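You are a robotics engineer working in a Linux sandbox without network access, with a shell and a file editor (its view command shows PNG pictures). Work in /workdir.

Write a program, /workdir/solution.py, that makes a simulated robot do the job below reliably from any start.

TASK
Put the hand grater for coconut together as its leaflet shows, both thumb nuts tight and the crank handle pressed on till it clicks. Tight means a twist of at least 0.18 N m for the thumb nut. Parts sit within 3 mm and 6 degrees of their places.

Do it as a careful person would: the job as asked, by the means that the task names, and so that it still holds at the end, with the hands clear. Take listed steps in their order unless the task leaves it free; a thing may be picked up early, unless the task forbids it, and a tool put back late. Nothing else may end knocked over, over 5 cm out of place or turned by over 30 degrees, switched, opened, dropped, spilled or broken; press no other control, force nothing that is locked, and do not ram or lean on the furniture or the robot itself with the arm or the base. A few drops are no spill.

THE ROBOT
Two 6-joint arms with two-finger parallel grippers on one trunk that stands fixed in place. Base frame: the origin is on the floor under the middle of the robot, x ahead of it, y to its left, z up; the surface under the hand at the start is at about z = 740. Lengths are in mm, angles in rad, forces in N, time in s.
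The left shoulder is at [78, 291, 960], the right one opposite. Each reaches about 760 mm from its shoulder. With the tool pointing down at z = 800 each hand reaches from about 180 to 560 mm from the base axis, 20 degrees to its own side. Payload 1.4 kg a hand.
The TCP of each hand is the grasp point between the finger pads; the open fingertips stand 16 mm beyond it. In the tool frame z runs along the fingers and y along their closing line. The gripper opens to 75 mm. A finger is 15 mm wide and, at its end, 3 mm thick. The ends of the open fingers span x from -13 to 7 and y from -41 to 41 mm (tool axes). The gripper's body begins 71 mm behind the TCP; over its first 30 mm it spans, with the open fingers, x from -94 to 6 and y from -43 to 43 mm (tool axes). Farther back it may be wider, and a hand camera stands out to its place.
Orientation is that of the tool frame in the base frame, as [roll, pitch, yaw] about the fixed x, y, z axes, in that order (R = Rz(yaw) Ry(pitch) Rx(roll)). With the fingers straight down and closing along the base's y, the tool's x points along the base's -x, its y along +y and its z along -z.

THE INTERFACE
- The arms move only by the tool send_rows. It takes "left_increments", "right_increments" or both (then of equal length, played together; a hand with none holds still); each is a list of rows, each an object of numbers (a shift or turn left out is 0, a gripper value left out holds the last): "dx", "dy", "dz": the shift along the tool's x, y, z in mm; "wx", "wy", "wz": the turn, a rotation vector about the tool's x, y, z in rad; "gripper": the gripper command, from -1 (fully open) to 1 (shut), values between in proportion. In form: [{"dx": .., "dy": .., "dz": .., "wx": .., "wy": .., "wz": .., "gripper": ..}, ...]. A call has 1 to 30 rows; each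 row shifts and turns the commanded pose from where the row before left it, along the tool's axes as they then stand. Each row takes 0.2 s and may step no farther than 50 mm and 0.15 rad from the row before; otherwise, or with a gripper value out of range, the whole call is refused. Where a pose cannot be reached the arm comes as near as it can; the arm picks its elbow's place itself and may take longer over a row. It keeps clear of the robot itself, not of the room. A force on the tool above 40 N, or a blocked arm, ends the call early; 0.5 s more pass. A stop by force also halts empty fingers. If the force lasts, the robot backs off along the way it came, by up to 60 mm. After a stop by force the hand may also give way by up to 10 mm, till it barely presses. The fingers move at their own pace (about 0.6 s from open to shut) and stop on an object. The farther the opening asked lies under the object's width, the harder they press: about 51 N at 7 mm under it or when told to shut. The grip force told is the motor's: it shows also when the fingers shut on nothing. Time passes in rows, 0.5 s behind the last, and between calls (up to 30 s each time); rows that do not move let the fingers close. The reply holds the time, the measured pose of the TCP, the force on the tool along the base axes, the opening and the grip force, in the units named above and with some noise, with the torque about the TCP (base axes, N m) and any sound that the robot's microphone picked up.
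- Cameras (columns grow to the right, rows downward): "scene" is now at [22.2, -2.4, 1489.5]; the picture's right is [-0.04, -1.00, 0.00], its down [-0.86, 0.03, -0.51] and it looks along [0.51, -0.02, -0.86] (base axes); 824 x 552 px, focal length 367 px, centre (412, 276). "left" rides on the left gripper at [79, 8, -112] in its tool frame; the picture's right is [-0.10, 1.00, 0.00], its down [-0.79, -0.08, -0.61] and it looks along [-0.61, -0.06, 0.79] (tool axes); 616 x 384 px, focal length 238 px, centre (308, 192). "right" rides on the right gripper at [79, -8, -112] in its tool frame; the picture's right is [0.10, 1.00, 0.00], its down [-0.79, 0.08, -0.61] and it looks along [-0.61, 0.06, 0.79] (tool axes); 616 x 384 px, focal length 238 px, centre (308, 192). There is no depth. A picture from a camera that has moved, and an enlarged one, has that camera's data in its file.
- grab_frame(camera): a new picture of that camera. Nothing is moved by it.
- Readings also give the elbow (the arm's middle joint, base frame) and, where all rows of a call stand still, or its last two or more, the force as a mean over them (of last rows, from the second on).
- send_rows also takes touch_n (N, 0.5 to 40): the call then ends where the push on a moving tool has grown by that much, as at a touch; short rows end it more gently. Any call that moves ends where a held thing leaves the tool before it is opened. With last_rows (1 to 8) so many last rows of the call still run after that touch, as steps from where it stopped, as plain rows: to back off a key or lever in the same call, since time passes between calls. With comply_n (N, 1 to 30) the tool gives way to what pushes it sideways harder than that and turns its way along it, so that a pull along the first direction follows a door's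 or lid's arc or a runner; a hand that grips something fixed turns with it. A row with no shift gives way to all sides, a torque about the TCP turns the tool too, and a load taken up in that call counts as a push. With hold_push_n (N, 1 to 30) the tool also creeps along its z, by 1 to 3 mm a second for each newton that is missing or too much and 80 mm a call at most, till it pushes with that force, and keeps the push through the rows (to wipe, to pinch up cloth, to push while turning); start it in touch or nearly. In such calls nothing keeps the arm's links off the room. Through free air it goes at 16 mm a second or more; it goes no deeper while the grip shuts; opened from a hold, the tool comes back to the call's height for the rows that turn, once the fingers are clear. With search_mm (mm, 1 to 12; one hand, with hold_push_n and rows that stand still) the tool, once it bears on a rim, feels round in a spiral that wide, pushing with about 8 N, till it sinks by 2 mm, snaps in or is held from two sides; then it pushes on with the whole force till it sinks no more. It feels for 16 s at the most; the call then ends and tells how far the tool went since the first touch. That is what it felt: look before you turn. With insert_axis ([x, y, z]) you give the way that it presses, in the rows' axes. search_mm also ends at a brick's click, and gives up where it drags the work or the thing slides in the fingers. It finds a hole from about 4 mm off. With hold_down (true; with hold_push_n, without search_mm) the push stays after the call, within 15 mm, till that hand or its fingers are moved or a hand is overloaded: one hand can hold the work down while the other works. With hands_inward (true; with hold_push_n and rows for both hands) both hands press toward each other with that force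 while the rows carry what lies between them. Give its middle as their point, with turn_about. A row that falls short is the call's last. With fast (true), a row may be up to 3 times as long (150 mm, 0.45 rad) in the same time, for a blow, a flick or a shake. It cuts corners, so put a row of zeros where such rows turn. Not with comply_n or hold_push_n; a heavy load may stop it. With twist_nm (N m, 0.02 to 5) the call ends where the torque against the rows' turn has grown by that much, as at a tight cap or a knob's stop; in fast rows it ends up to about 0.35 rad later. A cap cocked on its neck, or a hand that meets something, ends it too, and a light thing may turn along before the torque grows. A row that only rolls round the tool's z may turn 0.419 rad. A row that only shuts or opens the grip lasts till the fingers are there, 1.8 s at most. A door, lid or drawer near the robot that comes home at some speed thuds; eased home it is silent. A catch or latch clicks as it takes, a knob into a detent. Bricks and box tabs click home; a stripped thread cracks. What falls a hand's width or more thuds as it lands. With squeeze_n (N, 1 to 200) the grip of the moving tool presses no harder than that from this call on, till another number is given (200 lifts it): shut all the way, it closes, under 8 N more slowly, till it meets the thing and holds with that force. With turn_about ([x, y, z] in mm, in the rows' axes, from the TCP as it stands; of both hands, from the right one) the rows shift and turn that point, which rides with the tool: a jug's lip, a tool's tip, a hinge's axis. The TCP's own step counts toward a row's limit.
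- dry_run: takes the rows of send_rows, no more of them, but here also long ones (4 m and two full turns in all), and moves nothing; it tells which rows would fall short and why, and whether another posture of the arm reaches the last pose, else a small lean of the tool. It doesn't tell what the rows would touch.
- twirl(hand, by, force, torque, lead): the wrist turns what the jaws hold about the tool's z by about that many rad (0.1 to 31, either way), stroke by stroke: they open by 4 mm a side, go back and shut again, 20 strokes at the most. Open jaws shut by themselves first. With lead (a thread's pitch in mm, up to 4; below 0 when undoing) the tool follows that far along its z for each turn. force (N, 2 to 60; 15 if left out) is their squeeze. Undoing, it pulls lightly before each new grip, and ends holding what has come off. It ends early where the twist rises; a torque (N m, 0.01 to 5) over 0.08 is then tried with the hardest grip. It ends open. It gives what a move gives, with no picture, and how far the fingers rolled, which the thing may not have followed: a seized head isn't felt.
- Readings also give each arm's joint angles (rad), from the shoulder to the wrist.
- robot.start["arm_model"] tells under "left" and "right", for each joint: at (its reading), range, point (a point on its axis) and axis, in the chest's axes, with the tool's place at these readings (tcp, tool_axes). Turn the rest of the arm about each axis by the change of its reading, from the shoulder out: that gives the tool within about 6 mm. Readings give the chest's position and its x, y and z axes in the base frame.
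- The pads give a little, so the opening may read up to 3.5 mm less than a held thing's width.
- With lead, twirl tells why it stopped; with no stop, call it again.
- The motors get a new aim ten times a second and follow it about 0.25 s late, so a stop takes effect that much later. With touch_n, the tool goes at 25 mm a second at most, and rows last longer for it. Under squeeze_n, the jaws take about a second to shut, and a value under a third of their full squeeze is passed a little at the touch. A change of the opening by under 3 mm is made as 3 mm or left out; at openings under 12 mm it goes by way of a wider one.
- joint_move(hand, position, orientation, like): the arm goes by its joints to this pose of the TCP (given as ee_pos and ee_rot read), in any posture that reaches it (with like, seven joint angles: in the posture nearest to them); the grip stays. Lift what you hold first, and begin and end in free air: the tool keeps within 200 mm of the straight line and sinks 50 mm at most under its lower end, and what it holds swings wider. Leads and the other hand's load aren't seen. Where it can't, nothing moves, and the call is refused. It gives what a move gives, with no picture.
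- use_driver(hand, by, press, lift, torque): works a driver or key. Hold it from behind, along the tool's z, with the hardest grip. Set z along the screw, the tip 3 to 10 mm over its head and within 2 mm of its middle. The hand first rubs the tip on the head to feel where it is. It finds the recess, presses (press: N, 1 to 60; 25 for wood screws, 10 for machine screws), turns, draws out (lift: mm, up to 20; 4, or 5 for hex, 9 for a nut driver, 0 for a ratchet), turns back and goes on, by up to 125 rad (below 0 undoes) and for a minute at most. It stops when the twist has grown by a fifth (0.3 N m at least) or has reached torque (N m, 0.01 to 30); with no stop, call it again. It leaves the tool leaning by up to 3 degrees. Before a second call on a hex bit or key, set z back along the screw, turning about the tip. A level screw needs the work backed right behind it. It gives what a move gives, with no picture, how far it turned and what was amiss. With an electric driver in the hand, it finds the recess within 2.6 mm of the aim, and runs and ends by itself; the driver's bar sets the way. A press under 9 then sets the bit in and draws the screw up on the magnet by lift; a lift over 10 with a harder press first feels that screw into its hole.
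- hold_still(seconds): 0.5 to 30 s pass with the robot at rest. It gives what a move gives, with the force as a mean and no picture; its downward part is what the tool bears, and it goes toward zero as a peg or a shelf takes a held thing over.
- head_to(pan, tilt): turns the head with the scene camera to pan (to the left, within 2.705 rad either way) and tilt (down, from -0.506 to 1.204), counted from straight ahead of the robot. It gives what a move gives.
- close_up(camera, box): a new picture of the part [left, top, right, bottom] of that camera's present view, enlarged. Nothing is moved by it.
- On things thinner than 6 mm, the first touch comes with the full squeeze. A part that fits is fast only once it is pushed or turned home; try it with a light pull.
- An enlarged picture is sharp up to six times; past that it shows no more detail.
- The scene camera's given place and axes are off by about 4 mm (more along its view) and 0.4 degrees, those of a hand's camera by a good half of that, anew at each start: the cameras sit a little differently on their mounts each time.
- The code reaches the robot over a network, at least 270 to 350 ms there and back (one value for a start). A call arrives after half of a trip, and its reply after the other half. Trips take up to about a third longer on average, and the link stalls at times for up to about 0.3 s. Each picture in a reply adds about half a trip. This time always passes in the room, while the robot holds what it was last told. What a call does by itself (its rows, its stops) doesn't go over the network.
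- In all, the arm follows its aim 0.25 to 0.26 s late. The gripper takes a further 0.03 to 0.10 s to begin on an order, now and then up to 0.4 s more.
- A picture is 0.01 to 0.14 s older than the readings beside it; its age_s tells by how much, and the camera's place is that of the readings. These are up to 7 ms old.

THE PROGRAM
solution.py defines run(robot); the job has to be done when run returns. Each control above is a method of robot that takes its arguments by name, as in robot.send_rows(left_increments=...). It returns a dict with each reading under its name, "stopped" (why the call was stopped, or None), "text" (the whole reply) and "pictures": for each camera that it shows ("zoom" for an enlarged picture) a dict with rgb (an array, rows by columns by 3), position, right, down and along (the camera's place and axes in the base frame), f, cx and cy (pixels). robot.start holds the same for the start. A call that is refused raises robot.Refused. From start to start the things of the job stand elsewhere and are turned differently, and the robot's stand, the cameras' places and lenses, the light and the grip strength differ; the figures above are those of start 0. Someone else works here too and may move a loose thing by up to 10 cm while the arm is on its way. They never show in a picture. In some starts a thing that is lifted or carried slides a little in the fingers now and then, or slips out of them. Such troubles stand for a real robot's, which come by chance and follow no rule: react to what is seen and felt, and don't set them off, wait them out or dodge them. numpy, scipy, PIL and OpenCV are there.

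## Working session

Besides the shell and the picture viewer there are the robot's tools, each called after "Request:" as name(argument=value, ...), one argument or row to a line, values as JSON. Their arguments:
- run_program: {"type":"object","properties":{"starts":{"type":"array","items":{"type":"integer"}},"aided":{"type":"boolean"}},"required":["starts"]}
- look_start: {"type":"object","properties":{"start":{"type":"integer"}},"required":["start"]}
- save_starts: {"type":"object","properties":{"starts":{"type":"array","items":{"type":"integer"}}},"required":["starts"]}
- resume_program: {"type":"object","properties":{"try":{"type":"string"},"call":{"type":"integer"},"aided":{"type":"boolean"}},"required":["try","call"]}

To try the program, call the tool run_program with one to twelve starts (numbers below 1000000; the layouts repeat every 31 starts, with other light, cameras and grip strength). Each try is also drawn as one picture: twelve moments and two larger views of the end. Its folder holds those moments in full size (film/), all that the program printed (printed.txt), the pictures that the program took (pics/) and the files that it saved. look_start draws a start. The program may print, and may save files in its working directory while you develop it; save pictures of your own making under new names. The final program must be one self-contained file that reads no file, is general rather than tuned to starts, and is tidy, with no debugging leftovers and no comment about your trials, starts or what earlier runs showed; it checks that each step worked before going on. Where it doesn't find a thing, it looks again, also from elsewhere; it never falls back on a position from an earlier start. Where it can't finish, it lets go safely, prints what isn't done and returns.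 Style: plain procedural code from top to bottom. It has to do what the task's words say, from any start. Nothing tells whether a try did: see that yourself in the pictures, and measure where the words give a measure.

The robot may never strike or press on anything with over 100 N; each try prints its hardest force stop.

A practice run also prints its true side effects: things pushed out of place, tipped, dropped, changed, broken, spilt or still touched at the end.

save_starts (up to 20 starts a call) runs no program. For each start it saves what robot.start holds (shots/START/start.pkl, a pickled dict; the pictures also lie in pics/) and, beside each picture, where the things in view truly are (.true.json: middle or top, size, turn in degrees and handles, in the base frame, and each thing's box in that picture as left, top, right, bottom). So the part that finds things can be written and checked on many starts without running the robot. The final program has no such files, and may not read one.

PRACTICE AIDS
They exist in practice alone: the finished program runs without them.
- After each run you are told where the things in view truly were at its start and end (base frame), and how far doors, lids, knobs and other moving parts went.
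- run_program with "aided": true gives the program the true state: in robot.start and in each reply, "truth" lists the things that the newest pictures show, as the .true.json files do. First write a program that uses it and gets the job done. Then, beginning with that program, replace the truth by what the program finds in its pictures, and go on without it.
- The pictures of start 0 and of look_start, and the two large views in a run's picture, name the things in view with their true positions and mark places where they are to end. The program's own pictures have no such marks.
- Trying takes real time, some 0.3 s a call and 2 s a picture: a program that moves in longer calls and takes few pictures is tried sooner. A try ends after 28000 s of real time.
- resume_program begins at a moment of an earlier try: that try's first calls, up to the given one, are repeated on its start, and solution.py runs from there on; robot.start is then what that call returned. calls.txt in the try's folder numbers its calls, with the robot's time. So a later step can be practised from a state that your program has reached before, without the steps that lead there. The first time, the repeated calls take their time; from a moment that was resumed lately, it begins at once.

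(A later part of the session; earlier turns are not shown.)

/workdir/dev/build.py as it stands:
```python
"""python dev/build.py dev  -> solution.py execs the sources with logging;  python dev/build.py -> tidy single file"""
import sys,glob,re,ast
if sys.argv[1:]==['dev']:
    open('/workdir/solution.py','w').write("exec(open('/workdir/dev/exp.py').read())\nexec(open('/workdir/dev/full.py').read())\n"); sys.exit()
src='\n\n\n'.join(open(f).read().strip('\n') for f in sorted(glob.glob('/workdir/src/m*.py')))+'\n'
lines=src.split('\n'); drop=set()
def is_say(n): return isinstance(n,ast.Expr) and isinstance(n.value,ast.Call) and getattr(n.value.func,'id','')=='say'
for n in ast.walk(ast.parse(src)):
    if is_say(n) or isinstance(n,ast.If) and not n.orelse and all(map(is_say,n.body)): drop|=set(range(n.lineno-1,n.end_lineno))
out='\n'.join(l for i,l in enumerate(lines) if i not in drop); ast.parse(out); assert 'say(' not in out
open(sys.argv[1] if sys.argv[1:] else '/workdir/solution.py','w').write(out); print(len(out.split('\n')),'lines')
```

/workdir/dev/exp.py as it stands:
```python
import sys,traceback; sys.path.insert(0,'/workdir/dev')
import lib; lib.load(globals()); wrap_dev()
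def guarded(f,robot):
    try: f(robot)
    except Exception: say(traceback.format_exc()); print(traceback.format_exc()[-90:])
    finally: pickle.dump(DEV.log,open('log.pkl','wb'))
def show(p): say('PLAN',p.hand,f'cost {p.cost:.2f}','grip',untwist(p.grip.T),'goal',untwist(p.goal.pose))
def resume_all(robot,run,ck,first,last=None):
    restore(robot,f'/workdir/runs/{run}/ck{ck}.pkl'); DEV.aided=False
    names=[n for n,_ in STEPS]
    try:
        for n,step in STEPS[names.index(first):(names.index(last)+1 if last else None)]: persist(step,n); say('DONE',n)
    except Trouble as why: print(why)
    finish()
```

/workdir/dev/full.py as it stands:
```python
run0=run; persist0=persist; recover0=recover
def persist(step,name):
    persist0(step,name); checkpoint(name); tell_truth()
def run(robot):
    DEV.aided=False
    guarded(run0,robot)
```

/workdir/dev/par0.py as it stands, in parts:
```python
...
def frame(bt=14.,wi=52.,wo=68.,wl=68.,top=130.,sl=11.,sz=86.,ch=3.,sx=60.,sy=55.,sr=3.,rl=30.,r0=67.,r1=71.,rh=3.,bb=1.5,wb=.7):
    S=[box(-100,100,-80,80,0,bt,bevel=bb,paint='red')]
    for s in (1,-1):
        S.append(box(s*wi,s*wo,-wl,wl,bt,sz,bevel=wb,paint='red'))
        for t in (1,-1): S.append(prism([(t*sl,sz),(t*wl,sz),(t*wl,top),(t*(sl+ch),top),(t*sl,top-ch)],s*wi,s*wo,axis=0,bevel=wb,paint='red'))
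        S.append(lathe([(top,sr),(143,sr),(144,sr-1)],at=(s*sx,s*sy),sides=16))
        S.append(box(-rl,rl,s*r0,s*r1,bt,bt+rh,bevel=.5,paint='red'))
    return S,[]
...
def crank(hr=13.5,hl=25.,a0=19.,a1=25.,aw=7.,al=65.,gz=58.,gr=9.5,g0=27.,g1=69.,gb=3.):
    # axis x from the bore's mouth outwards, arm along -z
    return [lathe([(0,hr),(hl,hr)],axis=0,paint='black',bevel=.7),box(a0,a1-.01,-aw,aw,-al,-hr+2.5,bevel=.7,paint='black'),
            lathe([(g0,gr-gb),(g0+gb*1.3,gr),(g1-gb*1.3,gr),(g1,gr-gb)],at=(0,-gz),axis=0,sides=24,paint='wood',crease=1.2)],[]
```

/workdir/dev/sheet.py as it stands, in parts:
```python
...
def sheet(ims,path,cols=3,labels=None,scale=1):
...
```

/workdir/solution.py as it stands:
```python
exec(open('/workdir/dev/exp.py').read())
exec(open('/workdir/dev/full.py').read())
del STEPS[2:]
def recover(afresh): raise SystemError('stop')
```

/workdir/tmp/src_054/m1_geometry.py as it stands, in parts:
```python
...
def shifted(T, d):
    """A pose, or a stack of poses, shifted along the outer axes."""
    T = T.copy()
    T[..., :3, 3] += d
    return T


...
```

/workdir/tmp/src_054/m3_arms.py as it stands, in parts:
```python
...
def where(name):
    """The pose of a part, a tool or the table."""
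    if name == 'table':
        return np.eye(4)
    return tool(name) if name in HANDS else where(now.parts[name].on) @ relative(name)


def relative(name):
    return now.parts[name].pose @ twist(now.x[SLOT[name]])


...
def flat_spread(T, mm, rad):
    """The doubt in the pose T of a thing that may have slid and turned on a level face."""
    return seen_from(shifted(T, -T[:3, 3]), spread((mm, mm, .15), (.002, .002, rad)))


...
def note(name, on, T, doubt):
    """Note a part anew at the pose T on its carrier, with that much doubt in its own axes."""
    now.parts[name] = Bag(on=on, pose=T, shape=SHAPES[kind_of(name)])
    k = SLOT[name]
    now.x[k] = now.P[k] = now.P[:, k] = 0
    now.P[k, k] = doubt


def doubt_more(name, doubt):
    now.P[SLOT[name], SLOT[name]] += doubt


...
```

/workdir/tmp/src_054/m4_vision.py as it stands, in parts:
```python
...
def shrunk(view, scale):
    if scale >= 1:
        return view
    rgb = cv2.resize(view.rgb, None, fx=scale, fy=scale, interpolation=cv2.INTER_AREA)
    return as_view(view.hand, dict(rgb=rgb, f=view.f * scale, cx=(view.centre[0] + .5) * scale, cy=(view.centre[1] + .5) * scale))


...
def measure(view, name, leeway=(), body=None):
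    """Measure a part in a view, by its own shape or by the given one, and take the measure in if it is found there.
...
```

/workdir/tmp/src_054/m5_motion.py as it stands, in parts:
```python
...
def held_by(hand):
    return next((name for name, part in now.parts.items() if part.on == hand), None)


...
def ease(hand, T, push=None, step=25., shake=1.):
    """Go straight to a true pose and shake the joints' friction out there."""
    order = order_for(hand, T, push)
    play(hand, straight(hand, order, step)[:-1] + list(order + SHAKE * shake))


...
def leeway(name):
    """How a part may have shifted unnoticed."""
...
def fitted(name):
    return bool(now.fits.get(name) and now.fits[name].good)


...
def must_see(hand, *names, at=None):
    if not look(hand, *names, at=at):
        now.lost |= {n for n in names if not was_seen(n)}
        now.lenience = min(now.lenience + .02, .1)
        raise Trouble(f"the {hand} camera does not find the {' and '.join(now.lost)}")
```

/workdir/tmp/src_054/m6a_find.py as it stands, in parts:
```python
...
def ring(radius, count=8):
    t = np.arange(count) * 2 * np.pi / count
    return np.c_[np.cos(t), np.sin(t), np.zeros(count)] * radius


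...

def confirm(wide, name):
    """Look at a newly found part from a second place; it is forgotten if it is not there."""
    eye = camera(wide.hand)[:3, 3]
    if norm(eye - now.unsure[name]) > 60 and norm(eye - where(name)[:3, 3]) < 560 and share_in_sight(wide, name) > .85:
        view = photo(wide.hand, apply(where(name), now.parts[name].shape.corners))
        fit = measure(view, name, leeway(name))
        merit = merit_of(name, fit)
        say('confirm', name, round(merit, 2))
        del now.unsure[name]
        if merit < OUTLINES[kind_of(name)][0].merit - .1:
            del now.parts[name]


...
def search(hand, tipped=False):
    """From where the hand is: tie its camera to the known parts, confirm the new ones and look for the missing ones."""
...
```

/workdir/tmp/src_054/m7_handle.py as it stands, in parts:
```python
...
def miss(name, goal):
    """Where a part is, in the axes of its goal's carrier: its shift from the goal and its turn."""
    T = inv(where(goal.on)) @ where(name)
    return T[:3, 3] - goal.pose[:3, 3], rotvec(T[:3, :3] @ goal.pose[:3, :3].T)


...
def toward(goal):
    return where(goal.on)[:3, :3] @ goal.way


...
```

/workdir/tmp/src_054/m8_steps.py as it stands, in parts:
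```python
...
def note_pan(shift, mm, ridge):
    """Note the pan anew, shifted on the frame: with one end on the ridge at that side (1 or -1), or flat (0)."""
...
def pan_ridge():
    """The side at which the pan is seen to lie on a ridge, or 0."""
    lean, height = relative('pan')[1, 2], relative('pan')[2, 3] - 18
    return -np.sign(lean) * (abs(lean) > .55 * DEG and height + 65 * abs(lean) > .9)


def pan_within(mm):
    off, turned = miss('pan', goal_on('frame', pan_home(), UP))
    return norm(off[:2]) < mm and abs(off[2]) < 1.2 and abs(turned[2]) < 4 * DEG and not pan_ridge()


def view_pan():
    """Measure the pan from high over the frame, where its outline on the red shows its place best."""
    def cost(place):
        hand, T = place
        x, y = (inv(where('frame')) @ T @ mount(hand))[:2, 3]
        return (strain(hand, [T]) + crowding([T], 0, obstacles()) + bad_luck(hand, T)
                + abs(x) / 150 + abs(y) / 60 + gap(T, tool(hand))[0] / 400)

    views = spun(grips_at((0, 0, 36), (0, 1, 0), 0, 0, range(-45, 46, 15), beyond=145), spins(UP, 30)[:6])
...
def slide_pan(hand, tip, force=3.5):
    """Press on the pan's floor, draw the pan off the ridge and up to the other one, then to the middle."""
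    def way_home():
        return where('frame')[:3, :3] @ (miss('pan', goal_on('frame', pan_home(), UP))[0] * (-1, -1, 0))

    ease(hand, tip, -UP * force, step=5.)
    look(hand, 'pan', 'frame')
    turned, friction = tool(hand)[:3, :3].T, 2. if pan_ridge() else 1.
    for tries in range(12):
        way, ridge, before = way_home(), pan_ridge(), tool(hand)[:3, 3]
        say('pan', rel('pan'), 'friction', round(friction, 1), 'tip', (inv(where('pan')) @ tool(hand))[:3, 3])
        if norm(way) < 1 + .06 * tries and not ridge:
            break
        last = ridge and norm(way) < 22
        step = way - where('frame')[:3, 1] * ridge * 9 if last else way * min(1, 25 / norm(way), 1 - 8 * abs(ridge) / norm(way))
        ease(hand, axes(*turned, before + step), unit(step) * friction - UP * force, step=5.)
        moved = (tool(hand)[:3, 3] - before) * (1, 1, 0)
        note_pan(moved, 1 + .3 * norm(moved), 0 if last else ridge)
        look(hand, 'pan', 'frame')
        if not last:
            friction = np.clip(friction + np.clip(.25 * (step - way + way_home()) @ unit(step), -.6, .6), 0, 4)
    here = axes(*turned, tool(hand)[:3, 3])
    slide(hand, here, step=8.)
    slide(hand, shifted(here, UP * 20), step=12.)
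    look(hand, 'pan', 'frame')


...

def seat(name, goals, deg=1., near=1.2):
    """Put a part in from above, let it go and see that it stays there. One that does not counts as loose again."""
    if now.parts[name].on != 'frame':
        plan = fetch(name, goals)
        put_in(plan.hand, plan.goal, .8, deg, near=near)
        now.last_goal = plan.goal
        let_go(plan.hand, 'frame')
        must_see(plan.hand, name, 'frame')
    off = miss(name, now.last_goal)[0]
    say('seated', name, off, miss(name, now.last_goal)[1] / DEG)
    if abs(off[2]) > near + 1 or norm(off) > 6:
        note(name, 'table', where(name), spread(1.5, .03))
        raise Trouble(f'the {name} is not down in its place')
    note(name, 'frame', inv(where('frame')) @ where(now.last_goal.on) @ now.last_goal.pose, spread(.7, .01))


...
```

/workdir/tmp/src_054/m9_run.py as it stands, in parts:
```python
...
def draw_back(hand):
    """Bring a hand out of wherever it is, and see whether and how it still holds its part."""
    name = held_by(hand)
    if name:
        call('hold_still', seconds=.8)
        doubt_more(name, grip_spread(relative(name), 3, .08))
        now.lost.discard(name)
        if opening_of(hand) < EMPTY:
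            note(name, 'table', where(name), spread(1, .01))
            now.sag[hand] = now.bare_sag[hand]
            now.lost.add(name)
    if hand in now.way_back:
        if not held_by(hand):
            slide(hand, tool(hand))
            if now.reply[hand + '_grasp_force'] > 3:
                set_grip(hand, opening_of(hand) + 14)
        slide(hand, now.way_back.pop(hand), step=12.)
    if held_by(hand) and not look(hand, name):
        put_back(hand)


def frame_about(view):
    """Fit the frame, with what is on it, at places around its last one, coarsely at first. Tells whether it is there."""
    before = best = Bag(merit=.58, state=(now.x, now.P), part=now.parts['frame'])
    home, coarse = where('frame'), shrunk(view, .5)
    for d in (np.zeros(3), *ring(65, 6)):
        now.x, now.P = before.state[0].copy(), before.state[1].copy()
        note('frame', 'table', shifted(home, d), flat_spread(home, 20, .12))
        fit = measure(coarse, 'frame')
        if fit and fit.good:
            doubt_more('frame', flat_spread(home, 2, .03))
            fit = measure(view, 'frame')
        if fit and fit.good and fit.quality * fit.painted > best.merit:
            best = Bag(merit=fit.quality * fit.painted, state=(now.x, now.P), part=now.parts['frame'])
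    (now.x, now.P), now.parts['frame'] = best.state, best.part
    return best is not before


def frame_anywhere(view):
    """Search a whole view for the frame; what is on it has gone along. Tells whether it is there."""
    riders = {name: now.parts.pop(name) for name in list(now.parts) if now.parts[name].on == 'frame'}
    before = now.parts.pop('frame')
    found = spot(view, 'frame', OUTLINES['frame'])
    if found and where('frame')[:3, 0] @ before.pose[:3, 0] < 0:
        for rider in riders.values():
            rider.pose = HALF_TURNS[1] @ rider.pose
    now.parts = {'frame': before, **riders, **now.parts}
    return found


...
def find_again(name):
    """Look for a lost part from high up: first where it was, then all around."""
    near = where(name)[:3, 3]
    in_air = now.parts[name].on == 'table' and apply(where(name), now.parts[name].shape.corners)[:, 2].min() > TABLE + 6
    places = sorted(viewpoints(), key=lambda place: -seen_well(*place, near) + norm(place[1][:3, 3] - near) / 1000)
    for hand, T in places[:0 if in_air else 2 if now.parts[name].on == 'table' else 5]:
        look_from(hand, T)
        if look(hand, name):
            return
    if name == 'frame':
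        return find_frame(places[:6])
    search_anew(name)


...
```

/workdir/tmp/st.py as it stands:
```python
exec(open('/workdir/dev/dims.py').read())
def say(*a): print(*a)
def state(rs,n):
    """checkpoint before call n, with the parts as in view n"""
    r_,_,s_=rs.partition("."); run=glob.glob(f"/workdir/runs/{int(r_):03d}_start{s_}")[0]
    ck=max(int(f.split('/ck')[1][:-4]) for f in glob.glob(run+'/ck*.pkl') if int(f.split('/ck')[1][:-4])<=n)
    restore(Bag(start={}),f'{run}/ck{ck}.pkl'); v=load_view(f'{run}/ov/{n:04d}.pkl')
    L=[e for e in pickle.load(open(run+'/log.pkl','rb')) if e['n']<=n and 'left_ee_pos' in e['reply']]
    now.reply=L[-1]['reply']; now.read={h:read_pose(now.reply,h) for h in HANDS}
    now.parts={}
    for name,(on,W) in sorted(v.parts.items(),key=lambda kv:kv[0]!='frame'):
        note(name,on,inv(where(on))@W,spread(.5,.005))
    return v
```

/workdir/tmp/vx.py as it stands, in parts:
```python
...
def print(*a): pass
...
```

```bash
cd /workdir; cat >> dev/ed.py <<'E'

def rep(f,a,b):
    import glob
    p=glob.glob(f'/workdir/src/{f}_*.py')[0]; s=open(p).read(); assert s.count(a)==1,(f,a,s.count(a)); open(p,'w').write(s.replace(a,b))
E
python - <<'E'
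import sys; sys.path.insert(0,'dev'); from ed import *
s=open('src/m9_run.py').read()
a=s.index('def frame_about(view):'); b=s.index('def frame_anywhere(view):')
s=s[:a]+'''def frame_about(view):
    """Fit the frame, with what is on it, at places around its last one, coarsely at first. Tells whether it is there."""
    home, coarse = where('frame'), shrunk(view, .5)

    def fit_at(shift):
        note('frame', 'table', shifted(home, shift), flat_spread(home, 20, .12))
        fit = measure(coarse, 'frame')
        doubt_more('frame', flat_spread(home, 2, .03))
        return fit and fit.good and measure(view, 'frame')

    return best_guess('frame', [np.zeros(3), *ring(65, 6)], fit_at, .58)


'''+s[b:]
open('src/m9_run.py','w').write(s)
rep('m9',"""        if look(hand, name):
            return
    if name == 'frame':""","""        if find_pan(hand) if (name, now.parts[name].on) == ('pan', 'frame') else look(hand, name):
            return
    if name == 'frame':""")
rep('m6a',"def confirm(wide, name):",'''def best_guess(name, guesses, fit_at, least):
    """Fit a part at each of several guesses and keep the best fit. Tells whether one is better than the least."""
    before = best = Bag(merit=least, state=(now.x, now.P), part=now.parts[name])
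    for guess in guesses:
        now.x, now.P, now.parts[name] = before.state[0].copy(), before.state[1].copy(), before.part
        fit = fit_at(guess)
        if fit and fit.good and fit.quality * fit.painted > best.merit:
            best = Bag(merit=fit.quality * fit.painted, state=(now.x, now.P), part=now.parts[name])
    (now.x, now.P), now.parts[name] = best.state, best.part
    say('best guess', name, best is not before, best.merit, relative(name)[:3, 3])
    return best is not before


def confirm(wide, name):''')
rep('m8','''    """The side at which the pan is seen to lie on a ridge, or 0."""
    lean, height = relative('pan')[1, 2], relative('pan')[2, 3] - 18
    return -np.sign(lean) * (abs(lean) > .55 * DEG and height + 65 * abs(lean) > .9)
''','''    """The side at which the pan is seen to lie on a ridge, or 0."""
    (y, z), lean = relative('pan')[1:3, 3], relative('pan')[1, 2]
    if abs(y) > 9:
        return np.sign(y)
    return -np.sign(lean) * (abs(lean) > .55 * DEG and z - 18 + 65 * abs(lean) > .9)


def find_pan(hand):
    """Look at the pan on the frame; where it does not fit well, try it all along the frame. Tells whether it is there."""
    def fit_at(y):
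        note_pan(where('frame')[:3, 1] * (y - relative('pan')[1, 3]), 5, np.sign(y))
        fit = measure(now.view, 'pan')
        return fit and len(fit.points.u) > 100 and fit

    look(hand, 'pan', 'frame')
    merit = fitted('pan') and now.fits['pan'].quality * now.fits['pan'].painted
    return merit > .45 or best_guess('pan', range(-60, 61, 12), fit_at, max(.42, merit + .08)) or merit > 0
''')
rep('m8',"""    ease(hand, tip, -UP * force, step=5.)
    look(hand, 'pan', 'frame')""","""    ease(hand, tip, -UP * force, step=5.)
    find_pan(hand)""")
rep('m8',"""0 if last else ridge)
        look(hand, 'pan', 'frame')""","""0 if last else ridge)
        find_pan(hand)""")
rep('m8',"""step=12.)
    look(hand, 'pan', 'frame')


def nudge_pan""","""step=12.)
    find_pan(hand)


def nudge_pan""")
E
cat > tmp/t5.py <<'E'
exec(open('/workdir/tmp/st.py').read())
for n in (101,103,105,107,113,117,121,125,128,131,133):
    v=state('56.157',n); now.lenience=0; now.view=v; now.pan_is_flat=False
    def look(hand,*names):
        now.fits={k:measure(v,k,leeway(k)) for k in ('frame','pan')}
    t=time.time(); print(n,find_pan(v.hand),rel('pan'),round(time.time()-t,1))
E
python tmp/t5.py
```

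```text
101 True [-0.89 50.41 22.54 -0.1  -0.2   0.72] 0.1
best guess pan True 0.6671149861644723 [ 0.18 32.49 21.08]
103 True [ 0.18 32.49 21.08  2.35 -0.05  1.35] 0.8
best guess pan True 0.6853506327313432 [-0.1  32.33 21.13]
105 True [-0.1  32.33 21.13  2.32 -0.04  0.9 ] 0.8
best guess pan True 0.666232138885511 [ 0.17 31.93 21.13]
107 True [ 0.17 31.93 21.13  2.32 -0.04  0.8 ] 0.8
best guess pan True 0.62955658969415 [-3.04 32.38 20.91]
113 True [-3.04 32.38 20.91  2.69 -0.07  1.49] 0.8
best guess pan True 0.6362219920372927 [-0.49 22.38 20.31]
117 True [-0.49 22.38 20.31  2.73 -0.03  1.55] 0.8
best guess pan True 0.6545476459600785 [-0.99 19.58 20.46]
121 True [-0.99 19.58 20.46  2.42 -0.03  1.48] 0.8
best guess pan True 0.6466646128332095 [-0.66 19.   20.24]
125 True [-0.66 19.   20.24  2.69 -0.03  1.29] 0.8
best guess pan True 0.6044318184241728 [-0.71 19.54 20.19]
128 True [-0.71 19.54 20.19  2.72 -0.02  1.34] 0.9
131 True [ 3.16  0.   18.07  0.05  0.01 -0.14] 0.1
best guess pan True 0.5083784884473972 [ 0.96 19.54 20.59]
133 True [ 0.96 19.54 20.59  2.39 -0.03  1.34] 0.6
```

```bash
cd /workdir; cat > dev/crank.py <<'E'
"""python dev/crank.py RUN s,s,s [k]: k-th last pictures of each start"""
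import sys,glob,os
sys.path.insert(0,'/workdir/dev'); from sheet import sheet
import numpy as np
from PIL import Image
ims=[];lab=[]
for s in sys.argv[2].split(','):
    d=f'/workdir/runs/{int(sys.argv[1]):03d}_start{s}'
    f=sorted(glob.glob(d+'/film/*.png'))[-1]; im=Image.open(f).convert('RGB'); print(f,im.size)
    ims.append(np.array(im)); lab.append(s)
sheet(ims,'/workdir/tmp/a.png',2,lab)
E
python dev/crank.py 54 156,161,163,175
```

```text
/workdir/runs/054_start156/film/11_1200s.png (640, 400)
/workdir/runs/054_start161/film/11_1410s.png (640, 400)
/workdir/runs/054_start163/film/11_1394s.png (640, 400)
/workdir/runs/054_start175/film/11_1283s.png (640, 400)
```

View /workdir/tmp/a.png

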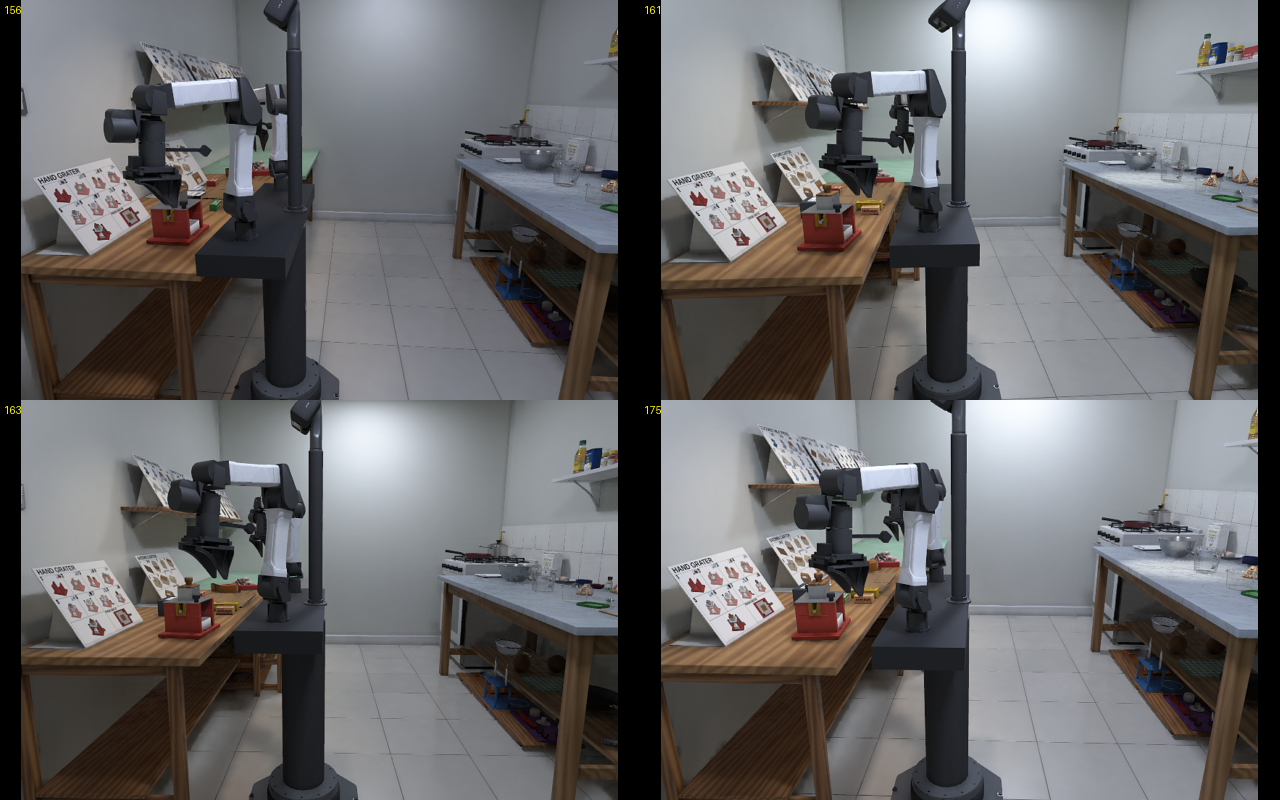

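```bash
cd /workdir; cat > dev/crank.py <<'E'
"""python dev/crank.py RUN s,s,s k,k,k: k-th last pictures of each start, one row a start"""
import sys,glob,os
sys.path.insert(0,'/workdir/dev'); from sheet import sheet
import numpy as np
from PIL import Image
ims=[];lab=[]; ks=[int(k) for k in sys.argv[3].split(',')]
for s in sys.argv[2].split(','):
    d=f'/workdir/runs/{int(sys.argv[1]):03d}_start{s}'
    fs=sorted(glob.glob(d+'/pics/*.png'),key=lambda f:int(os.path.basename(f).split('_')[0]))
    for k in ks:
        im=Image.open(fs[-k]).convert('RGB'); im.thumbnail((260,162)); ims.append(np.array(im)); lab.append(f'{s} -{k}')
sheet(ims,'/workdir/tmp/a.png',len(ks),lab)
E
python dev/crank.py 54 156,161,163,175 16,14,12,11,10,9
```

```text
(no output)
```

View /workdir/tmp/a.png

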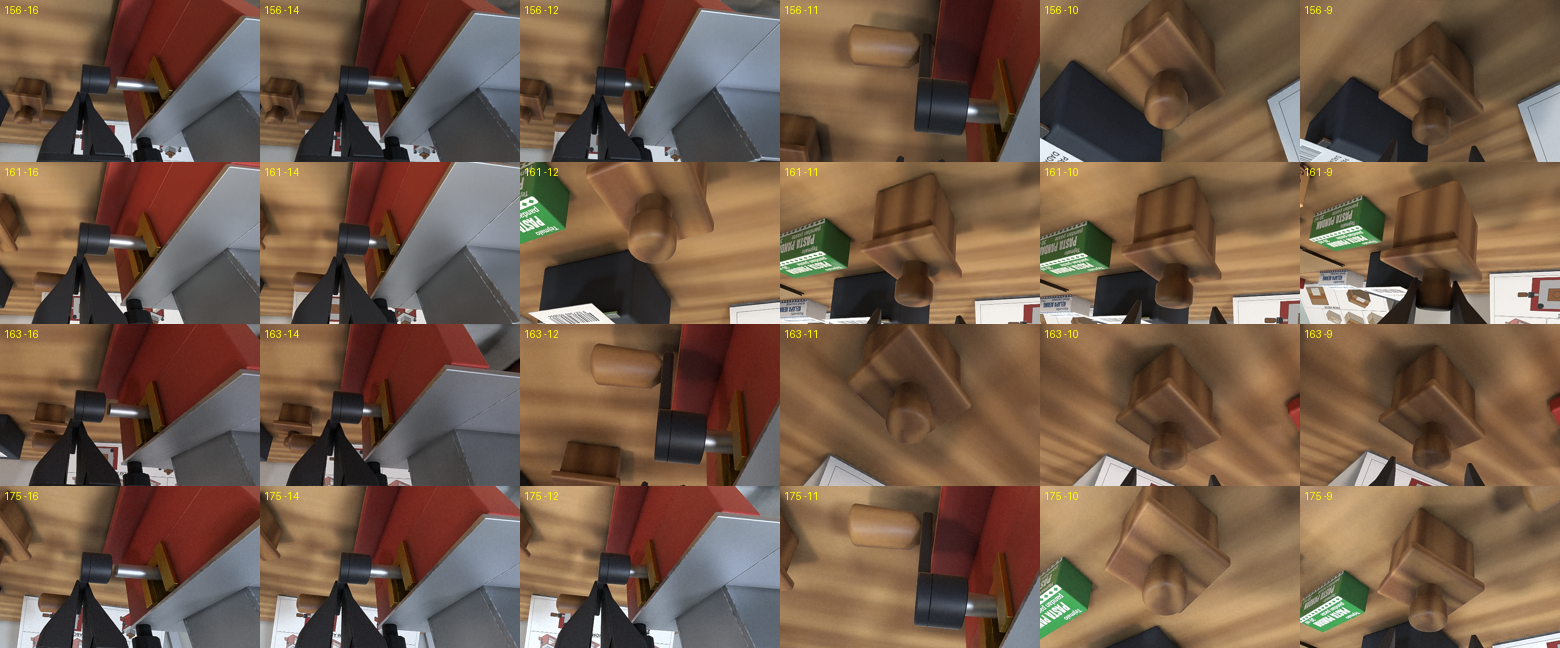

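```bash
cd /workdir; sed -n 28,80p src/m2_parts.py; grep -n -A75 "^def aim" src/m7_handle.py | cut -d- -f2- | head -130
```

```text
def block_solids():
    look = dict(paint='brass', bevel=.3)
    solids = [box(-8.7, 8.7, -6.5, 6.5, 0, 12, **look)]
    for t in (1, -1):
        solids.append(prism([(t * 6.5, 0), (t * 14, 0), (t * 14, 44), (t * 9.5, 44), (t * 6.5, 40)], -8.7, 8.7, axis=0, **look))
        solids += [box(s * 8.7, s * 11.5, t * 10, t * 20, 0, 44, **look) for s in (1, -1)]
    return solids


def roller_solids():
    """x runs from the drum's middle to the long end."""
    return [lathe([(a, r), (b, r)], axis=0, sides=sides, bevel=.4) for a, b, r, sides in (
        (-44.5, 44.5, 23, 36), (-47, -44.5, 11, 24), (44.5, 47, 11, 24), (-76, -47, 6, 20), (47, 106, 6, 20))]


def hopper_solids():
    solids = [box(-70, 70, -68, -25.5, 0, 2.5, bevel=.2), box(-70, 70, 25.5, 68, 0, 2.5, bevel=.2)]
    for s in (1, -1):
        solids += [box(s * 30.5, s * 70, -25.5, 25.5, 0, 2.5, bevel=.2), box(-33, 33, s * 25.5, s * 28, 2.5, 50, bevel=.3),
                   box(s * 30.5, s * 33, -25.5, 25.5, 2.5, 50, bevel=.3),
                   lathe([(2.4, 4), (2.7, 4)], at=(s * 60, s * 55), sides=12)]
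    return solids


def nut_solids():
    return [lathe([(0, 7.8), (14, 7.8)], paint='black', bevel=.5), lathe([(14, 13.4), (27.6, 13.4)], paint='black', bevel=.7)]


def crank_solids():
    """x runs from the bore's mouth outward; the arm hangs along -z."""
    return [lathe([(0, 13.1), (25, 13.1)], axis=0, paint='black', bevel=.7),
            box(18.4, 25, -6.8, 6.8, -65, -11.3, paint='black', bevel=.7),
            lathe([(25, 7), (29, 10.2), (65, 10.2), (69, 7)], at=(0, -55), axis=0, paint='wood', crease=1.2)]


def pusher_solids():
    knob = [(64.5, 10.5), (65.1, 12.8), (66.8, 14.4), (69, 15), (78, 15), (80.2, 14.4), (81.9, 12.8), (82.5, 10.5)]
    return [box(-27.5, 27.5, -24, 24, 0, 46, paint='wood', bevel=1.5), box(-34, 34, -29, 29, 46, 52, paint='wood', bevel=.5),
            lathe([(52, 10.5), (64.5, 10.5)], paint='wood', sides=16), lathe(knob, paint='wood')]


SHAPES = {kind: shape(solids()) for kind, solids in dict(
    frame=frame_solids, pan=pan_solids, block=block_solids, roller=roller_solids, hopper=hopper_solids,
    nut=nut_solids, crank=crank_solids, pusher=pusher_solids).items()}
PAN_OUTLINE = shape([prism(rounded(48, 65, 9.5), 1.6, 36, bevel=.15)])
NAMES = ('frame', 'pan', 'block 1', 'block 2', 'roller', 'hopper', 'nut 1', 'nut 2', 'crank', 'pusher')


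def kind_of(name):
    return name.split()[0]


84:def aim(hand, goal, shift=0):
    """The tool's pose that brings its part to the goal, which is told on the frame or the table."""
    return shifted(where(goal.on) @ goal.pose, shift) @ inv(relative(held_by(hand)))


def miss(name, goal):
    """Where a part is, in the axes of its goal's carrier: its shift from the goal and its turn."""
    T = inv(where(goal.on)) @ where(name)
    return T[:3, 3] - goal.pose[:3, 3], rotvec(T[:3, :3] @ goal.pose[:3, :3].T)


def put_down(hand, goal):
    """Set the held part down on the table."""
    name = held_by(hand)
    approach(hand, aim(hand, goal, goal.above))
    look(hand, name)
    ease_in_air(hand, aim(hand, goal, UP * 8), step=12.)
    look(hand, name)
    ease(hand, aim(hand, goal), -UP * 2.5, step=6.)
    look(hand, name)
    let_go(hand, 'table')
    T = shifted(goal.pose, (where(name)[:3, 3] - goal.pose[:3, 3]) * (1, 1, 0))
    note(name, 'table', T, flat_spread(T, 60, .3))
    absorb(slope(lambda: inv(tool(hand)) @ where(name), [hand, name]), inv(spread(2.5, .04)), np.zeros(6))


def move(name, plan):
    """Take a part to another place on the table. One that is let go leaning tips over there."""
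    say('MOVE', name, plan.hand, round(plan.cost, 2), untwist(plan.grip.T), level(plan.goal.T))
    if held_by(plan.hand) != name:
        pick(plan.hand, name, plan.grip)
    put_down(plan.hand, plan.goal)
    if rot(lies_as(name).rest)[2] @ plan.goal.T[2, :3] < .98:
        search_anew(name)
    else:
        must_see(plan.hand, name)


def shove(name, plan):
    """Push a part along the table with shut fingers."""
    say('SHOVE', name, plan.hand, round(plan.cost, 1), plan.shift, untwist(where(name) @ plan.T))
    hand = plan.hand
    park(other(hand))
    set_fingers(hand, 0)
    now.failed.append((hand, where(name) @ plan.T))
    approach(hand, backed(where(name) @ plan.T, AHEAD))
    look(hand, name)
    start = where(name) @ plan.T
    ease_in_air(hand, start, step=12.)
    now.lost.add(name)
    slide(hand, shifted(start, plan.shift), unit(plan.shift) * 2, step=5.)
    slide(hand, start, step=15.)
    slide(hand, now.way_back.pop(hand))
    now.lost.remove(name)
    search_anew(name)


def cells_near(P, mm):
    return norm(CELL_MIDDLES[..., :2] - P[:2], axis=-1) < mm


def make_way(name, planner):
    """Where the planner finds nothing for a part: move another that is in the way, allow narrower margins, or shove it."""
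    for blocker in [n for n, part in now.parts.items() if part.on == 'table' and n not in (name, 'frame')]:
        part, home = now.parts[blocker], now.parts[blocker].pose
        part.pose = shifted(home, (2000, 0, 0))
        helps = planner()
        part.pose = home
        keep_clear = cells_near(where(blocker)[:3, 3], 70) | cells_near(where(name)[:3, 3], 130)
        plan = helps and set_down_plan(blocker, spots(blocker, keep_clear))
        if plan:
            return move(blocker, plan)
    near = cells_near(where(name)[:3, 3], 130) | cells_near(where('frame')[:3, 3], 230)
    now.ground = np.where(near, cv2.erode(now.ground, np.ones((3, 3))), now.ground)
    now.daring = min(now.daring + .2, 1)
    if now.daring > .5 and now.parts[name].on == 'table' and name != 'frame' and (plan := shove_plan(name)):
```

```bash
cd /workdir; grep -h "seated pusher" runs/05[012]_*/dbg.txt | cut -d' ' -f4- | tr '\n' ' '; echo; grep -h "seated hopper" runs/05[012]_*/dbg.txt | cut -d' ' -f4- | cut -d']' -f1 | tr '\n' ' '; echo; sed -n '/^def let_go/,/^def aim/p;/^def toward/,$p' src/m7_handle.py
```

```text
[ 1.32 -1.17 -0.  ] [-0.81 -0.18  0.02] [-0.92  0.37 -0.53] [ 0.56 -0.   -0.41] [ 0.06  1.22 -0.45] [ 0.84  0.17 -0.02] [-1.92  1.27 -0.14] [0.24 0.54 0.08] [-0.83  1.18 -0.58] [ 0.85 -0.17  0.19] [0.08 0.41 0.03] [ 0.15  0.03 -0.33] [-0.17 -1.3  -0.2 ] [-0.28 -0.06  0.16] [ 0.52 -0.3  -0.54] [0.26 0.04 0.49] [-1.19  1.22 -0.24] [0.24 0.43 0.04] [-1.13  1.05 -0.36] [0.32 0.34 0.01] [-2.29  0.36  1.09] [-0.92  0.3  -0.65] [ 0.53  1.16 -1.64] [ 0.18 -0.42  0.09] [-1.43  1.39 -0.28] [0.4  0.49 0.08] [ 0.08 -0.64 -0.68] [-0.15 -0.09  1.56] [ 0.34  0.6  -0.38] [ 0.57 -0.1  -0.03] [ 0.07  0.5  -0.08] [ 0.83 -0.18  0.23] [-0.41  0.64 -0.41] [ 0.44  0.13 -0.23] [ 1.41 -0.24 -0.01] [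 0.67 -0.7  -0.23] [-1.49  0.2  -0.7 ] [ 0.21  0.38 -0.37] [0.04 1.06 0.82] [-0.18  0.68  1.32] [-1.4   1.41 -0.28] [ 0.76  0.14 -0.  ] [-0.06  0.1  -0.11] [ 0.47 -0.52 -0.22] [-0.01  1.51  0.22] [1.14 0.28 0.43] [-1.3   1.15 -0.54] [ 0.39  0.55 -1.32] [-0.86  1.03 -1.01] [0.08 0.49 0.43] [-1.55  1.12 -0.11] [-0.01  0.27  0.38] [ 0.84  0.28 -1.46] [ 0.25  0.1  -0.13] [-0.87 -0.43 -1.68] [ 0.1   0.38 -0.29] [-0.68 -0.09 -0.26] [ 0.01 -0.63  0.63] 
[0.3  0.04 0.93 [-0.39 -0.17  0.32 [-0.47 -0.17  0.99 [-0.86 -0.67  0.36 [0.58 0.79 0.26 [-0.02  0.53 -0.14 [-0.96  0.07 -0.19 [ 0.58 -0.43  0.7  [0.37 0.01 0.7  [-1.14  0.74  0.42 [0.16 1.1  0.4  [-0.37  0.77  0.12 [-0.21 -0.78  0.59 [ 0.38 -0.18  0.68 [-0.21  0.14  0.13 [ 0.14 -0.18  0.62 [1.16 0.4  0.18 [0.43 0.65 0.52 [0.74 0.34 0.89 [-0.38  1.37 -0.02 [0.14 0.75 0.31 [0.71 0.28 0.34 [0.16 0.51 0.16 [0.74 0.03 0.95 [0.82 0.6  0.81 [ 0.5  -0.17  0.76 [ 0.53 -0.22  0.88 [1.17 0.86 0.28 [-0.02 -0.31  0.84 [-1.55  2.92  1.35 [-0.19  1.83  0.5  [1.17 0.63 0.53 [-0.72  0.1  -0.54 
def let_go(hand, on):
    """Stop pushing, open the fingers and draw back; the part is then noted on the table or the frame."""
    name, T = held_by(hand), tool(hand)
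    note(name, on, inv(where(on)) @ where(name), spread(1.5, .03))
    back = room_behind(hand, T, now.grip[hand].loose, obstacles([name]), 34, clear_of(name, T, now.grip[hand].width))
    now.way_back[hand] = backed(T, back)
    slide(hand, T)
    set_grip(hand, now.grip[hand].loose)
    now.sag[hand] = now.bare_sag[hand]
    slide(hand, now.way_back.pop(hand), step=10.)


def aim(hand, goal, shift=0):
def toward(goal):
    return where(goal.on)[:3, :3] @ goal.way


def left_to_go(name, goal):
    return -miss(name, goal)[0] @ goal.way


def mouth_of(name, goal):
    """How far before its goal a part begins to come near what is there."""
    things = [(now.parts[n].shape, where(n)) for n in now.parts if n == 'frame' or now.parts[n].on == 'frame']
    T = where(goal.on) @ goal.pose
    return next((back for back in np.arange(goal.far, 0, -1.)
                 if room_for(now.parts[name].shape, shifted(T, -toward(goal) * back), things, 8.) < 6), 0)


def line_up(hand, goal, back, mm, deg):
    """Hold the part that far before its goal, and look and correct till it is in line."""
    name = held_by(hand)
    for tries in range(7):
        ease_in_air(hand, aim(hand, goal, -toward(goal) * back), step=15.)
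        must_see(hand, name, goal.on)
        off, turned = miss(name, goal)
        say('line up', off, turned / DEG)
        if max(norm(np.cross(off, goal.way)) / mm, norm(turned) / (deg * DEG)) < 1 + .15 * tries:
            break


def advance(hand, goal, back, push):
    """Ease the part on till it is that far before its goal, pushing so hard. Tells by how much it fell short."""
    name = held_by(hand)
    ease(hand, aim(hand, goal, -toward(goal) * back), toward(goal) * push, step=8.)
    doubt_more(name, grip_spread(relative(name), .3, .012))
    must_see(hand, name, goal.on)
    say('advance', back, push, miss(name, goal)[0], miss(name, goal)[1] / DEG)
    return left_to_go(name, goal) - back


def stir(hand, goal):
    """Press a part that has caught lightly on, and feel round for the way in. Friction makes the spiral narrower."""
    way = toward(goal)
    T = aim(hand, goal, way * (2 - left_to_go(held_by(hand), goal)))
    across = unit(np.cross(way, (1, 1, 1)))
    play(hand, [order_for(hand, shifted(T, rot(way * .66 * k) @ across * (3.5 + .18 * k)), way) for k in range(29)])


def work_in(hand, goal, back, pushes, near):
    """Bring the part that far before its goal, with these pushes in turn. Tells whether it got there."""
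    for tries, push in enumerate(pushes):
        if tries == 1:
            stir(hand, goal)
        short = advance(hand, goal, back, push)
        if short < -3.5 - 3 * bool(back) or norm(np.cross(miss(held_by(hand), goal)[0], goal.way)) > goal.play:
            return False
        if short < near:
            return True
    return False


def peek(hand, goal):
    """A wide part hides its place, so look at that from one side first."""
    places = [shifted(aim(hand, goal, goal.above) @ pose((0, side, 0)), UP * 20) for side in (130, -130)]
    for T in sorted(places, key=lambda T: gap(T, tool(hand))[0]):
        T = arm_errors(hand)[0] @ chain(within_reach(hand, T))
        if min(hand_room(T, 75, obstacles()), room_for(SHAPES['hopper'], T @ relative('hopper'), obstacles())) > 12:
            travel(hand, T)
            must_see(hand, 'hopper', 'frame')
            if fitted('frame'):
                return
    now.lost.add('frame')
    raise Trouble(f'the {hand} camera does not find the frame')


def put_in(hand, goal, mm, deg, pushes=(1.5, 3, 5, 8), near=1.2):
    """Carry the held part to a fit and put it in.

    Where it catches, draw it back and line it up anew, also a little nearer or farther: the camera judges that worst.
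    """
    name = held_by(hand)
    if name == 'hopper':
        peek(hand, goal)
    approach(hand, aim(hand, goal, goal.above))
    ease_in_air(hand, aim(hand, goal, goal.above))
    must_see(hand, name, goal.on)
    mouth = mouth_of(name, goal)
    sight = goal.pose[:3, 3] - (inv(where(goal.on)) @ camera(hand))[:3, 3]
    farther = unit(sight - goal.way * (sight @ goal.way))
    say('mouth', mouth)
    for aside in (0, 1.5, -1.5, 0, 3, -3):
        mark = Bag(**{**vars(goal), 'pose': shifted(goal.pose, farther * aside)})
        line_up(hand, mark, mouth, mm, deg)
        if (all(work_in(hand, mark, back, (0, 1, 2.5), 3) for back in np.arange(mouth - 11, 4, -25))
                and work_in(hand, mark, 0, pushes, near)):
            return
        slide(hand, shifted(tool(hand), toward(goal) * (left_to_go(name, goal) - mouth - 2)), step=10.)
    raise Trouble(f'the {name} does not go in')
```

```bash
cd /workdir; python - <<'E'
import re,glob,numpy as np
for f in sorted(glob.glob('runs/05[12]_*/dbg.txt')):
    L=open(f).read().split('\n')
    k=[i for i,l in enumerate(L) if 'seated pusher' in l]
    if not k: continue
    k=k[-1]; adv=[l for l in L[:k] if ' advance ' in l][-1]; pl=[l for l in L[:k] if 'PICK' in l or 'FETCH' in l or 'PLAN' in l][-1:]
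    lk=[l for l in L[:k] if ' look ' in l][-1]
    print(f[5:17],adv.split('advance')[1][:34],'->',L[k].split('pusher')[1][:22],lk.split()[2],re.search(r'pus \S+',lk)[0],re.search(r'hop \S+',lk)[0], pl[0][-40:] if pl else '')
E
sed -n '/^def ease(/,/^def ease_in_air/p;/^def slide(/,/^def /p;/^def set_grip/,/^def /p' src/m5_motion.py; grep -n -A5 "pusher=" src/m6_plan.py
```

```text
051_start102  0 1.5 [-1.29  1.19  0.16] [-0.13  ->  [-1.19  1.22 -0.24] [ right pus 196/77/98/0.4 hop 343/77/100/0.9 3  2.31 -0.36] [0.  0.  5.5 0.  0.  0. ]
051_start20/  0 1.5 [-1.07  1.12  0.22] [0.11 0 ->  [-1.13  1.05 -0.36] [ right pus 193/75/99/0.4 hop 348/76/100/1.2 3  2.31 -0.36] [0.  0.  5.5 0.  0.  0. ]
051_start21/  0 1.5 [-1.2   1.16  0.38] [ 0.09  ->  [-2.29  0.36  1.09] [ right pus 190/78/99/1.3 hop 351/71/100/0.8 1  2.44 -0.27] [0.  0.  5.5 0.  0.  0. ]
051_start22/  0 1.5 [ 0.16  1.   -1.2 ] [ 0.22  ->  [ 0.53  1.16 -1.64] [ right pus 128/84/100/0.5 hop 169/86/100/0.6    0.09] [0.   0.   5.5  0.   0.   3.14]
051_start23/  0 1.5 [-1.67  1.2  -0.02] [0.08 0 ->  [-1.43  1.39 -0.28] [ right pus 195/78/97/0.3 hop 347/76/100/1.1 3  2.31 -0.36] [0.  0.  5.5 0.  0.  0. ]
051_start25/  0 1.5 [ 0.49 -0.99 -0.3 ] [0.08 0 ->  [ 0.08 -0.64 -0.68] [ left pus 164/75/85/1.1 hop 254/74/100/1.7 1  2.09 -0.5 ] [0.  0.  5.5 0.  0.  0. ]
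051_start26/  0 1.5 [ 0.13  0.42 -0.03] [ 0.12  ->  [ 0.34  0.6  -0.38] [ right pus 195/79/100/0.3 hop 343/70/100/0.9 1  2.44 -0.27] [0.  0.  5.5 0.  0.  0. ]
051_start28/  0 1.5 [-0.18  0.44  0.26] [0.51 0 ->  [ 0.07  0.5  -0.08] [ right pus 194/74/100/0.3 hop 286/76/99/1.3 8  2.54 -0.18] [0.  0.  5.5 0.  0.  0. ]
051_start29/  0 1.5 [-0.57  0.84 -0.11] [ 0.16  ->  [-0.41  0.64 -0.41] [ right pus 194/81/99/0.3 hop 351/71/100/0.6 9  0.71] [0.   0.   5.5  0.   0.   3.14]
051_start30/  0 1.5 [ 0.83 -0.95 -0.16] [-0.26  ->  [ 1.41 -0.24 -0.01] [ right pus 194/76/99/0.9 hop 350/75/100/1.0 3  1.4   0.65] [0.  0.  5.5 0.  0.  0. ]
052_start117  0 1.5 [-1.44  0.27 -0.25] [ 0.11  ->  [-1.49  0.2  -0.7 ] [ right pus 189/79/98/0.5 hop 363/69/100/1.2 3  2.31 -0.36] [0.  0.  5.5 0.  0.  0. ]
052_start124  0 1.5 [-0.52  0.79  0.17] [-0.58  ->  [0.04 1.06 0.82] [-0. left pus 196/64/94/0.8 hop 325/73/100/1.4 4  0.18] [0.   0.   5.5  0.   0.   3.14]
052_start125  0 1.5 [-1.6   1.15 -0.09] [ 0.13  ->  [-1.4   1.41 -0.28] [ right pus 197/80/99/0.4 hop 343/71/100/0.7 1  2.44 -0.27] [0.  0.  5.5 0.  0.  0. ]
052_start126  0 1.5 [-0.08  0.39 -0.34] [-0.03  ->  [-0.06  0.1  -0.11] [ right pus 194/72/99/0.5 hop 394/74/100/1.3 4  0.27] [0.   0.   5.5  0.   0.   3.14]
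052_start130  0 1.5 [0.05 1.41 0.47] [ 0.07  0. ->  [-0.01  1.51  0.22] [ right pus 198/69/97/0.7 hop 270/74/100/1.9 8  2.54 -0.18] [0.  0.  5.5 0.  0.  0. ]
052_start131  0 1.5 [-0.16  1.01  0.11] [-0.02  ->  [-1.3   1.15 -0.54] [ right pus 168/68/93/1.1 hop 276/73/100/1.2 6 -0.47] [0.   0.   5.5  0.   0.   3.14]
052_start132  0 1.5 [-0.69  0.68 -0.28] [-0.24  ->  [-0.86  1.03 -1.01] [ right pus 195/79/100/1.0 hop 386/68/90/4.4 3  2.31 -0.36] [0.  0.  5.5 0.  0.  0. ]
052_start133  0 1.5 [-1.72  1.11  0.09] [-0.04  ->  [-1.55  1.12 -0.11] [ right pus 192/82/99/0.2 hop 291/78/100/0.7 8  0.59] [0.   0.   5.5  0.   0.   3.14]
052_start136  0 1.5 [ 0.69  0.84 -0.95] [ 0.41  ->  [ 0.84  0.28 -1.46] [ left pus 167/82/99/0.6 hop 198/85/100/1.4 9 -0.39] [0.   0.   5.5  0.   0.   3.14]
052_start139  0 1.5 [-0.31 -0.6  -1.29] [-0.09  ->  [-0.87 -0.43 -1.68] [ right pus 133/86/100/0.6 hop 194/86/100/0.9 4  0.44] [0.   0.   5.5  0.   0.   3.14]
052_start141  0 1.5 [-0.45 -0.17  0.33] [ 0.04  ->  [-0.68 -0.09 -0.26] [ right pus 169/81/99/0.8 hop 208/81/100/1.8   -0.81] [0.   0.   5.5  0.   0.   3.14]
def slide(hand, T, push=None, step=25.):
    play(hand, straight(hand, order_for(hand, T, push), step))


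def ease(hand, T, push=None, step=25., shake=1.):
def ease(hand, T, push=None, step=25., shake=1.):
    """Go straight to a true pose and shake the joints' friction out there."""
    order = order_for(hand, T, push)
    play(hand, straight(hand, order, step)[:-1] + list(order + SHAKE * shake))


def touching(hand):
    """Whether, after a shake, the tool feels more than its load and the joints' friction."""
    force, torque = now.reply[hand + '_ft_force'], now.reply[hand + '_torque']
    return force[2] > 2.5 or norm(force) > 8 or norm(torque) > .2


def ease_in_air(hand, T, step=25.):
def set_grip(hand, opening, **options):
    call('send_rows', **{hand + '_increments': [{'gripper': grip_value(opening)}]}, **options)
    if opening == 0 or abs(opening_of(hand) - opening) > 3:
        call('hold_still', seconds=.5)


def within_reach(hand, T):
54:    pusher=spun(grips_at((0, 0, 73), (0, 1, 0), 30, 48, tilts=range(-60, 61, 15)), spins(UP, 15)[:12])
55-    + spun(grips_at((0, 0, 73), (0, 1, 0), 30, 48, (-85, 85), fits=False), spins(UP, 90)[:2])
56-    + sum([grips_at((0, 0, 27), closing, width, 75, (-125, -105, -85, -65, -45, 45, 65, 85, 105, 125), cost=1., fits=False)
57-           for closing, width in (((1, 0, 0), 55), ((0, 1, 0), 48))], []),
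58-    frame=spun(sum([grips_at((60, y, 112), (1, 0, 0), 16, 36) for y in (-50, 50)], []), HALF_TURNS))
59:SYMMETRY = dict(block=180, pusher=180, nut=60)  # turns about z after which a part looks the same
60-AHEAD = 45.
61-
62-
63-def backed(T, d):
64-    return T @ pose((0, 0, -d))
```

```bash
cd /workdir; python - <<'E'
import sys; sys.path.insert(0,'dev'); from ed import *
rep('m8','''def seat(name, goals, deg=1., near=1.2):''','''def centre_in_play(hand, goal):
    """Shift a held part that is down, but has play all round, to the middle of its place."""
    name, bias = held_by(hand), np.zeros(3)
    for _ in range(3):
        off = miss(name, goal)[0] * (1, 1, 0)
        say('centre', name, off)
        if norm(off) < .7:
            break
        bias -= .8 * where(goal.on)[:3, :3] @ off
        ease(hand, aim(hand, goal, bias), toward(goal) * 1.5, step=8.)
        must_see(hand, name, goal.on)


def seat(name, goals, deg=1., near=1.2):''')
rep('m8',"""        now.last_goal = plan.goal
""","""        if name == 'pusher':
            centre_in_play(plan.hand, plan.goal)
        now.last_goal = plan.goal
""")
E
python dev/build.py dev
```

```text
(no output)
```

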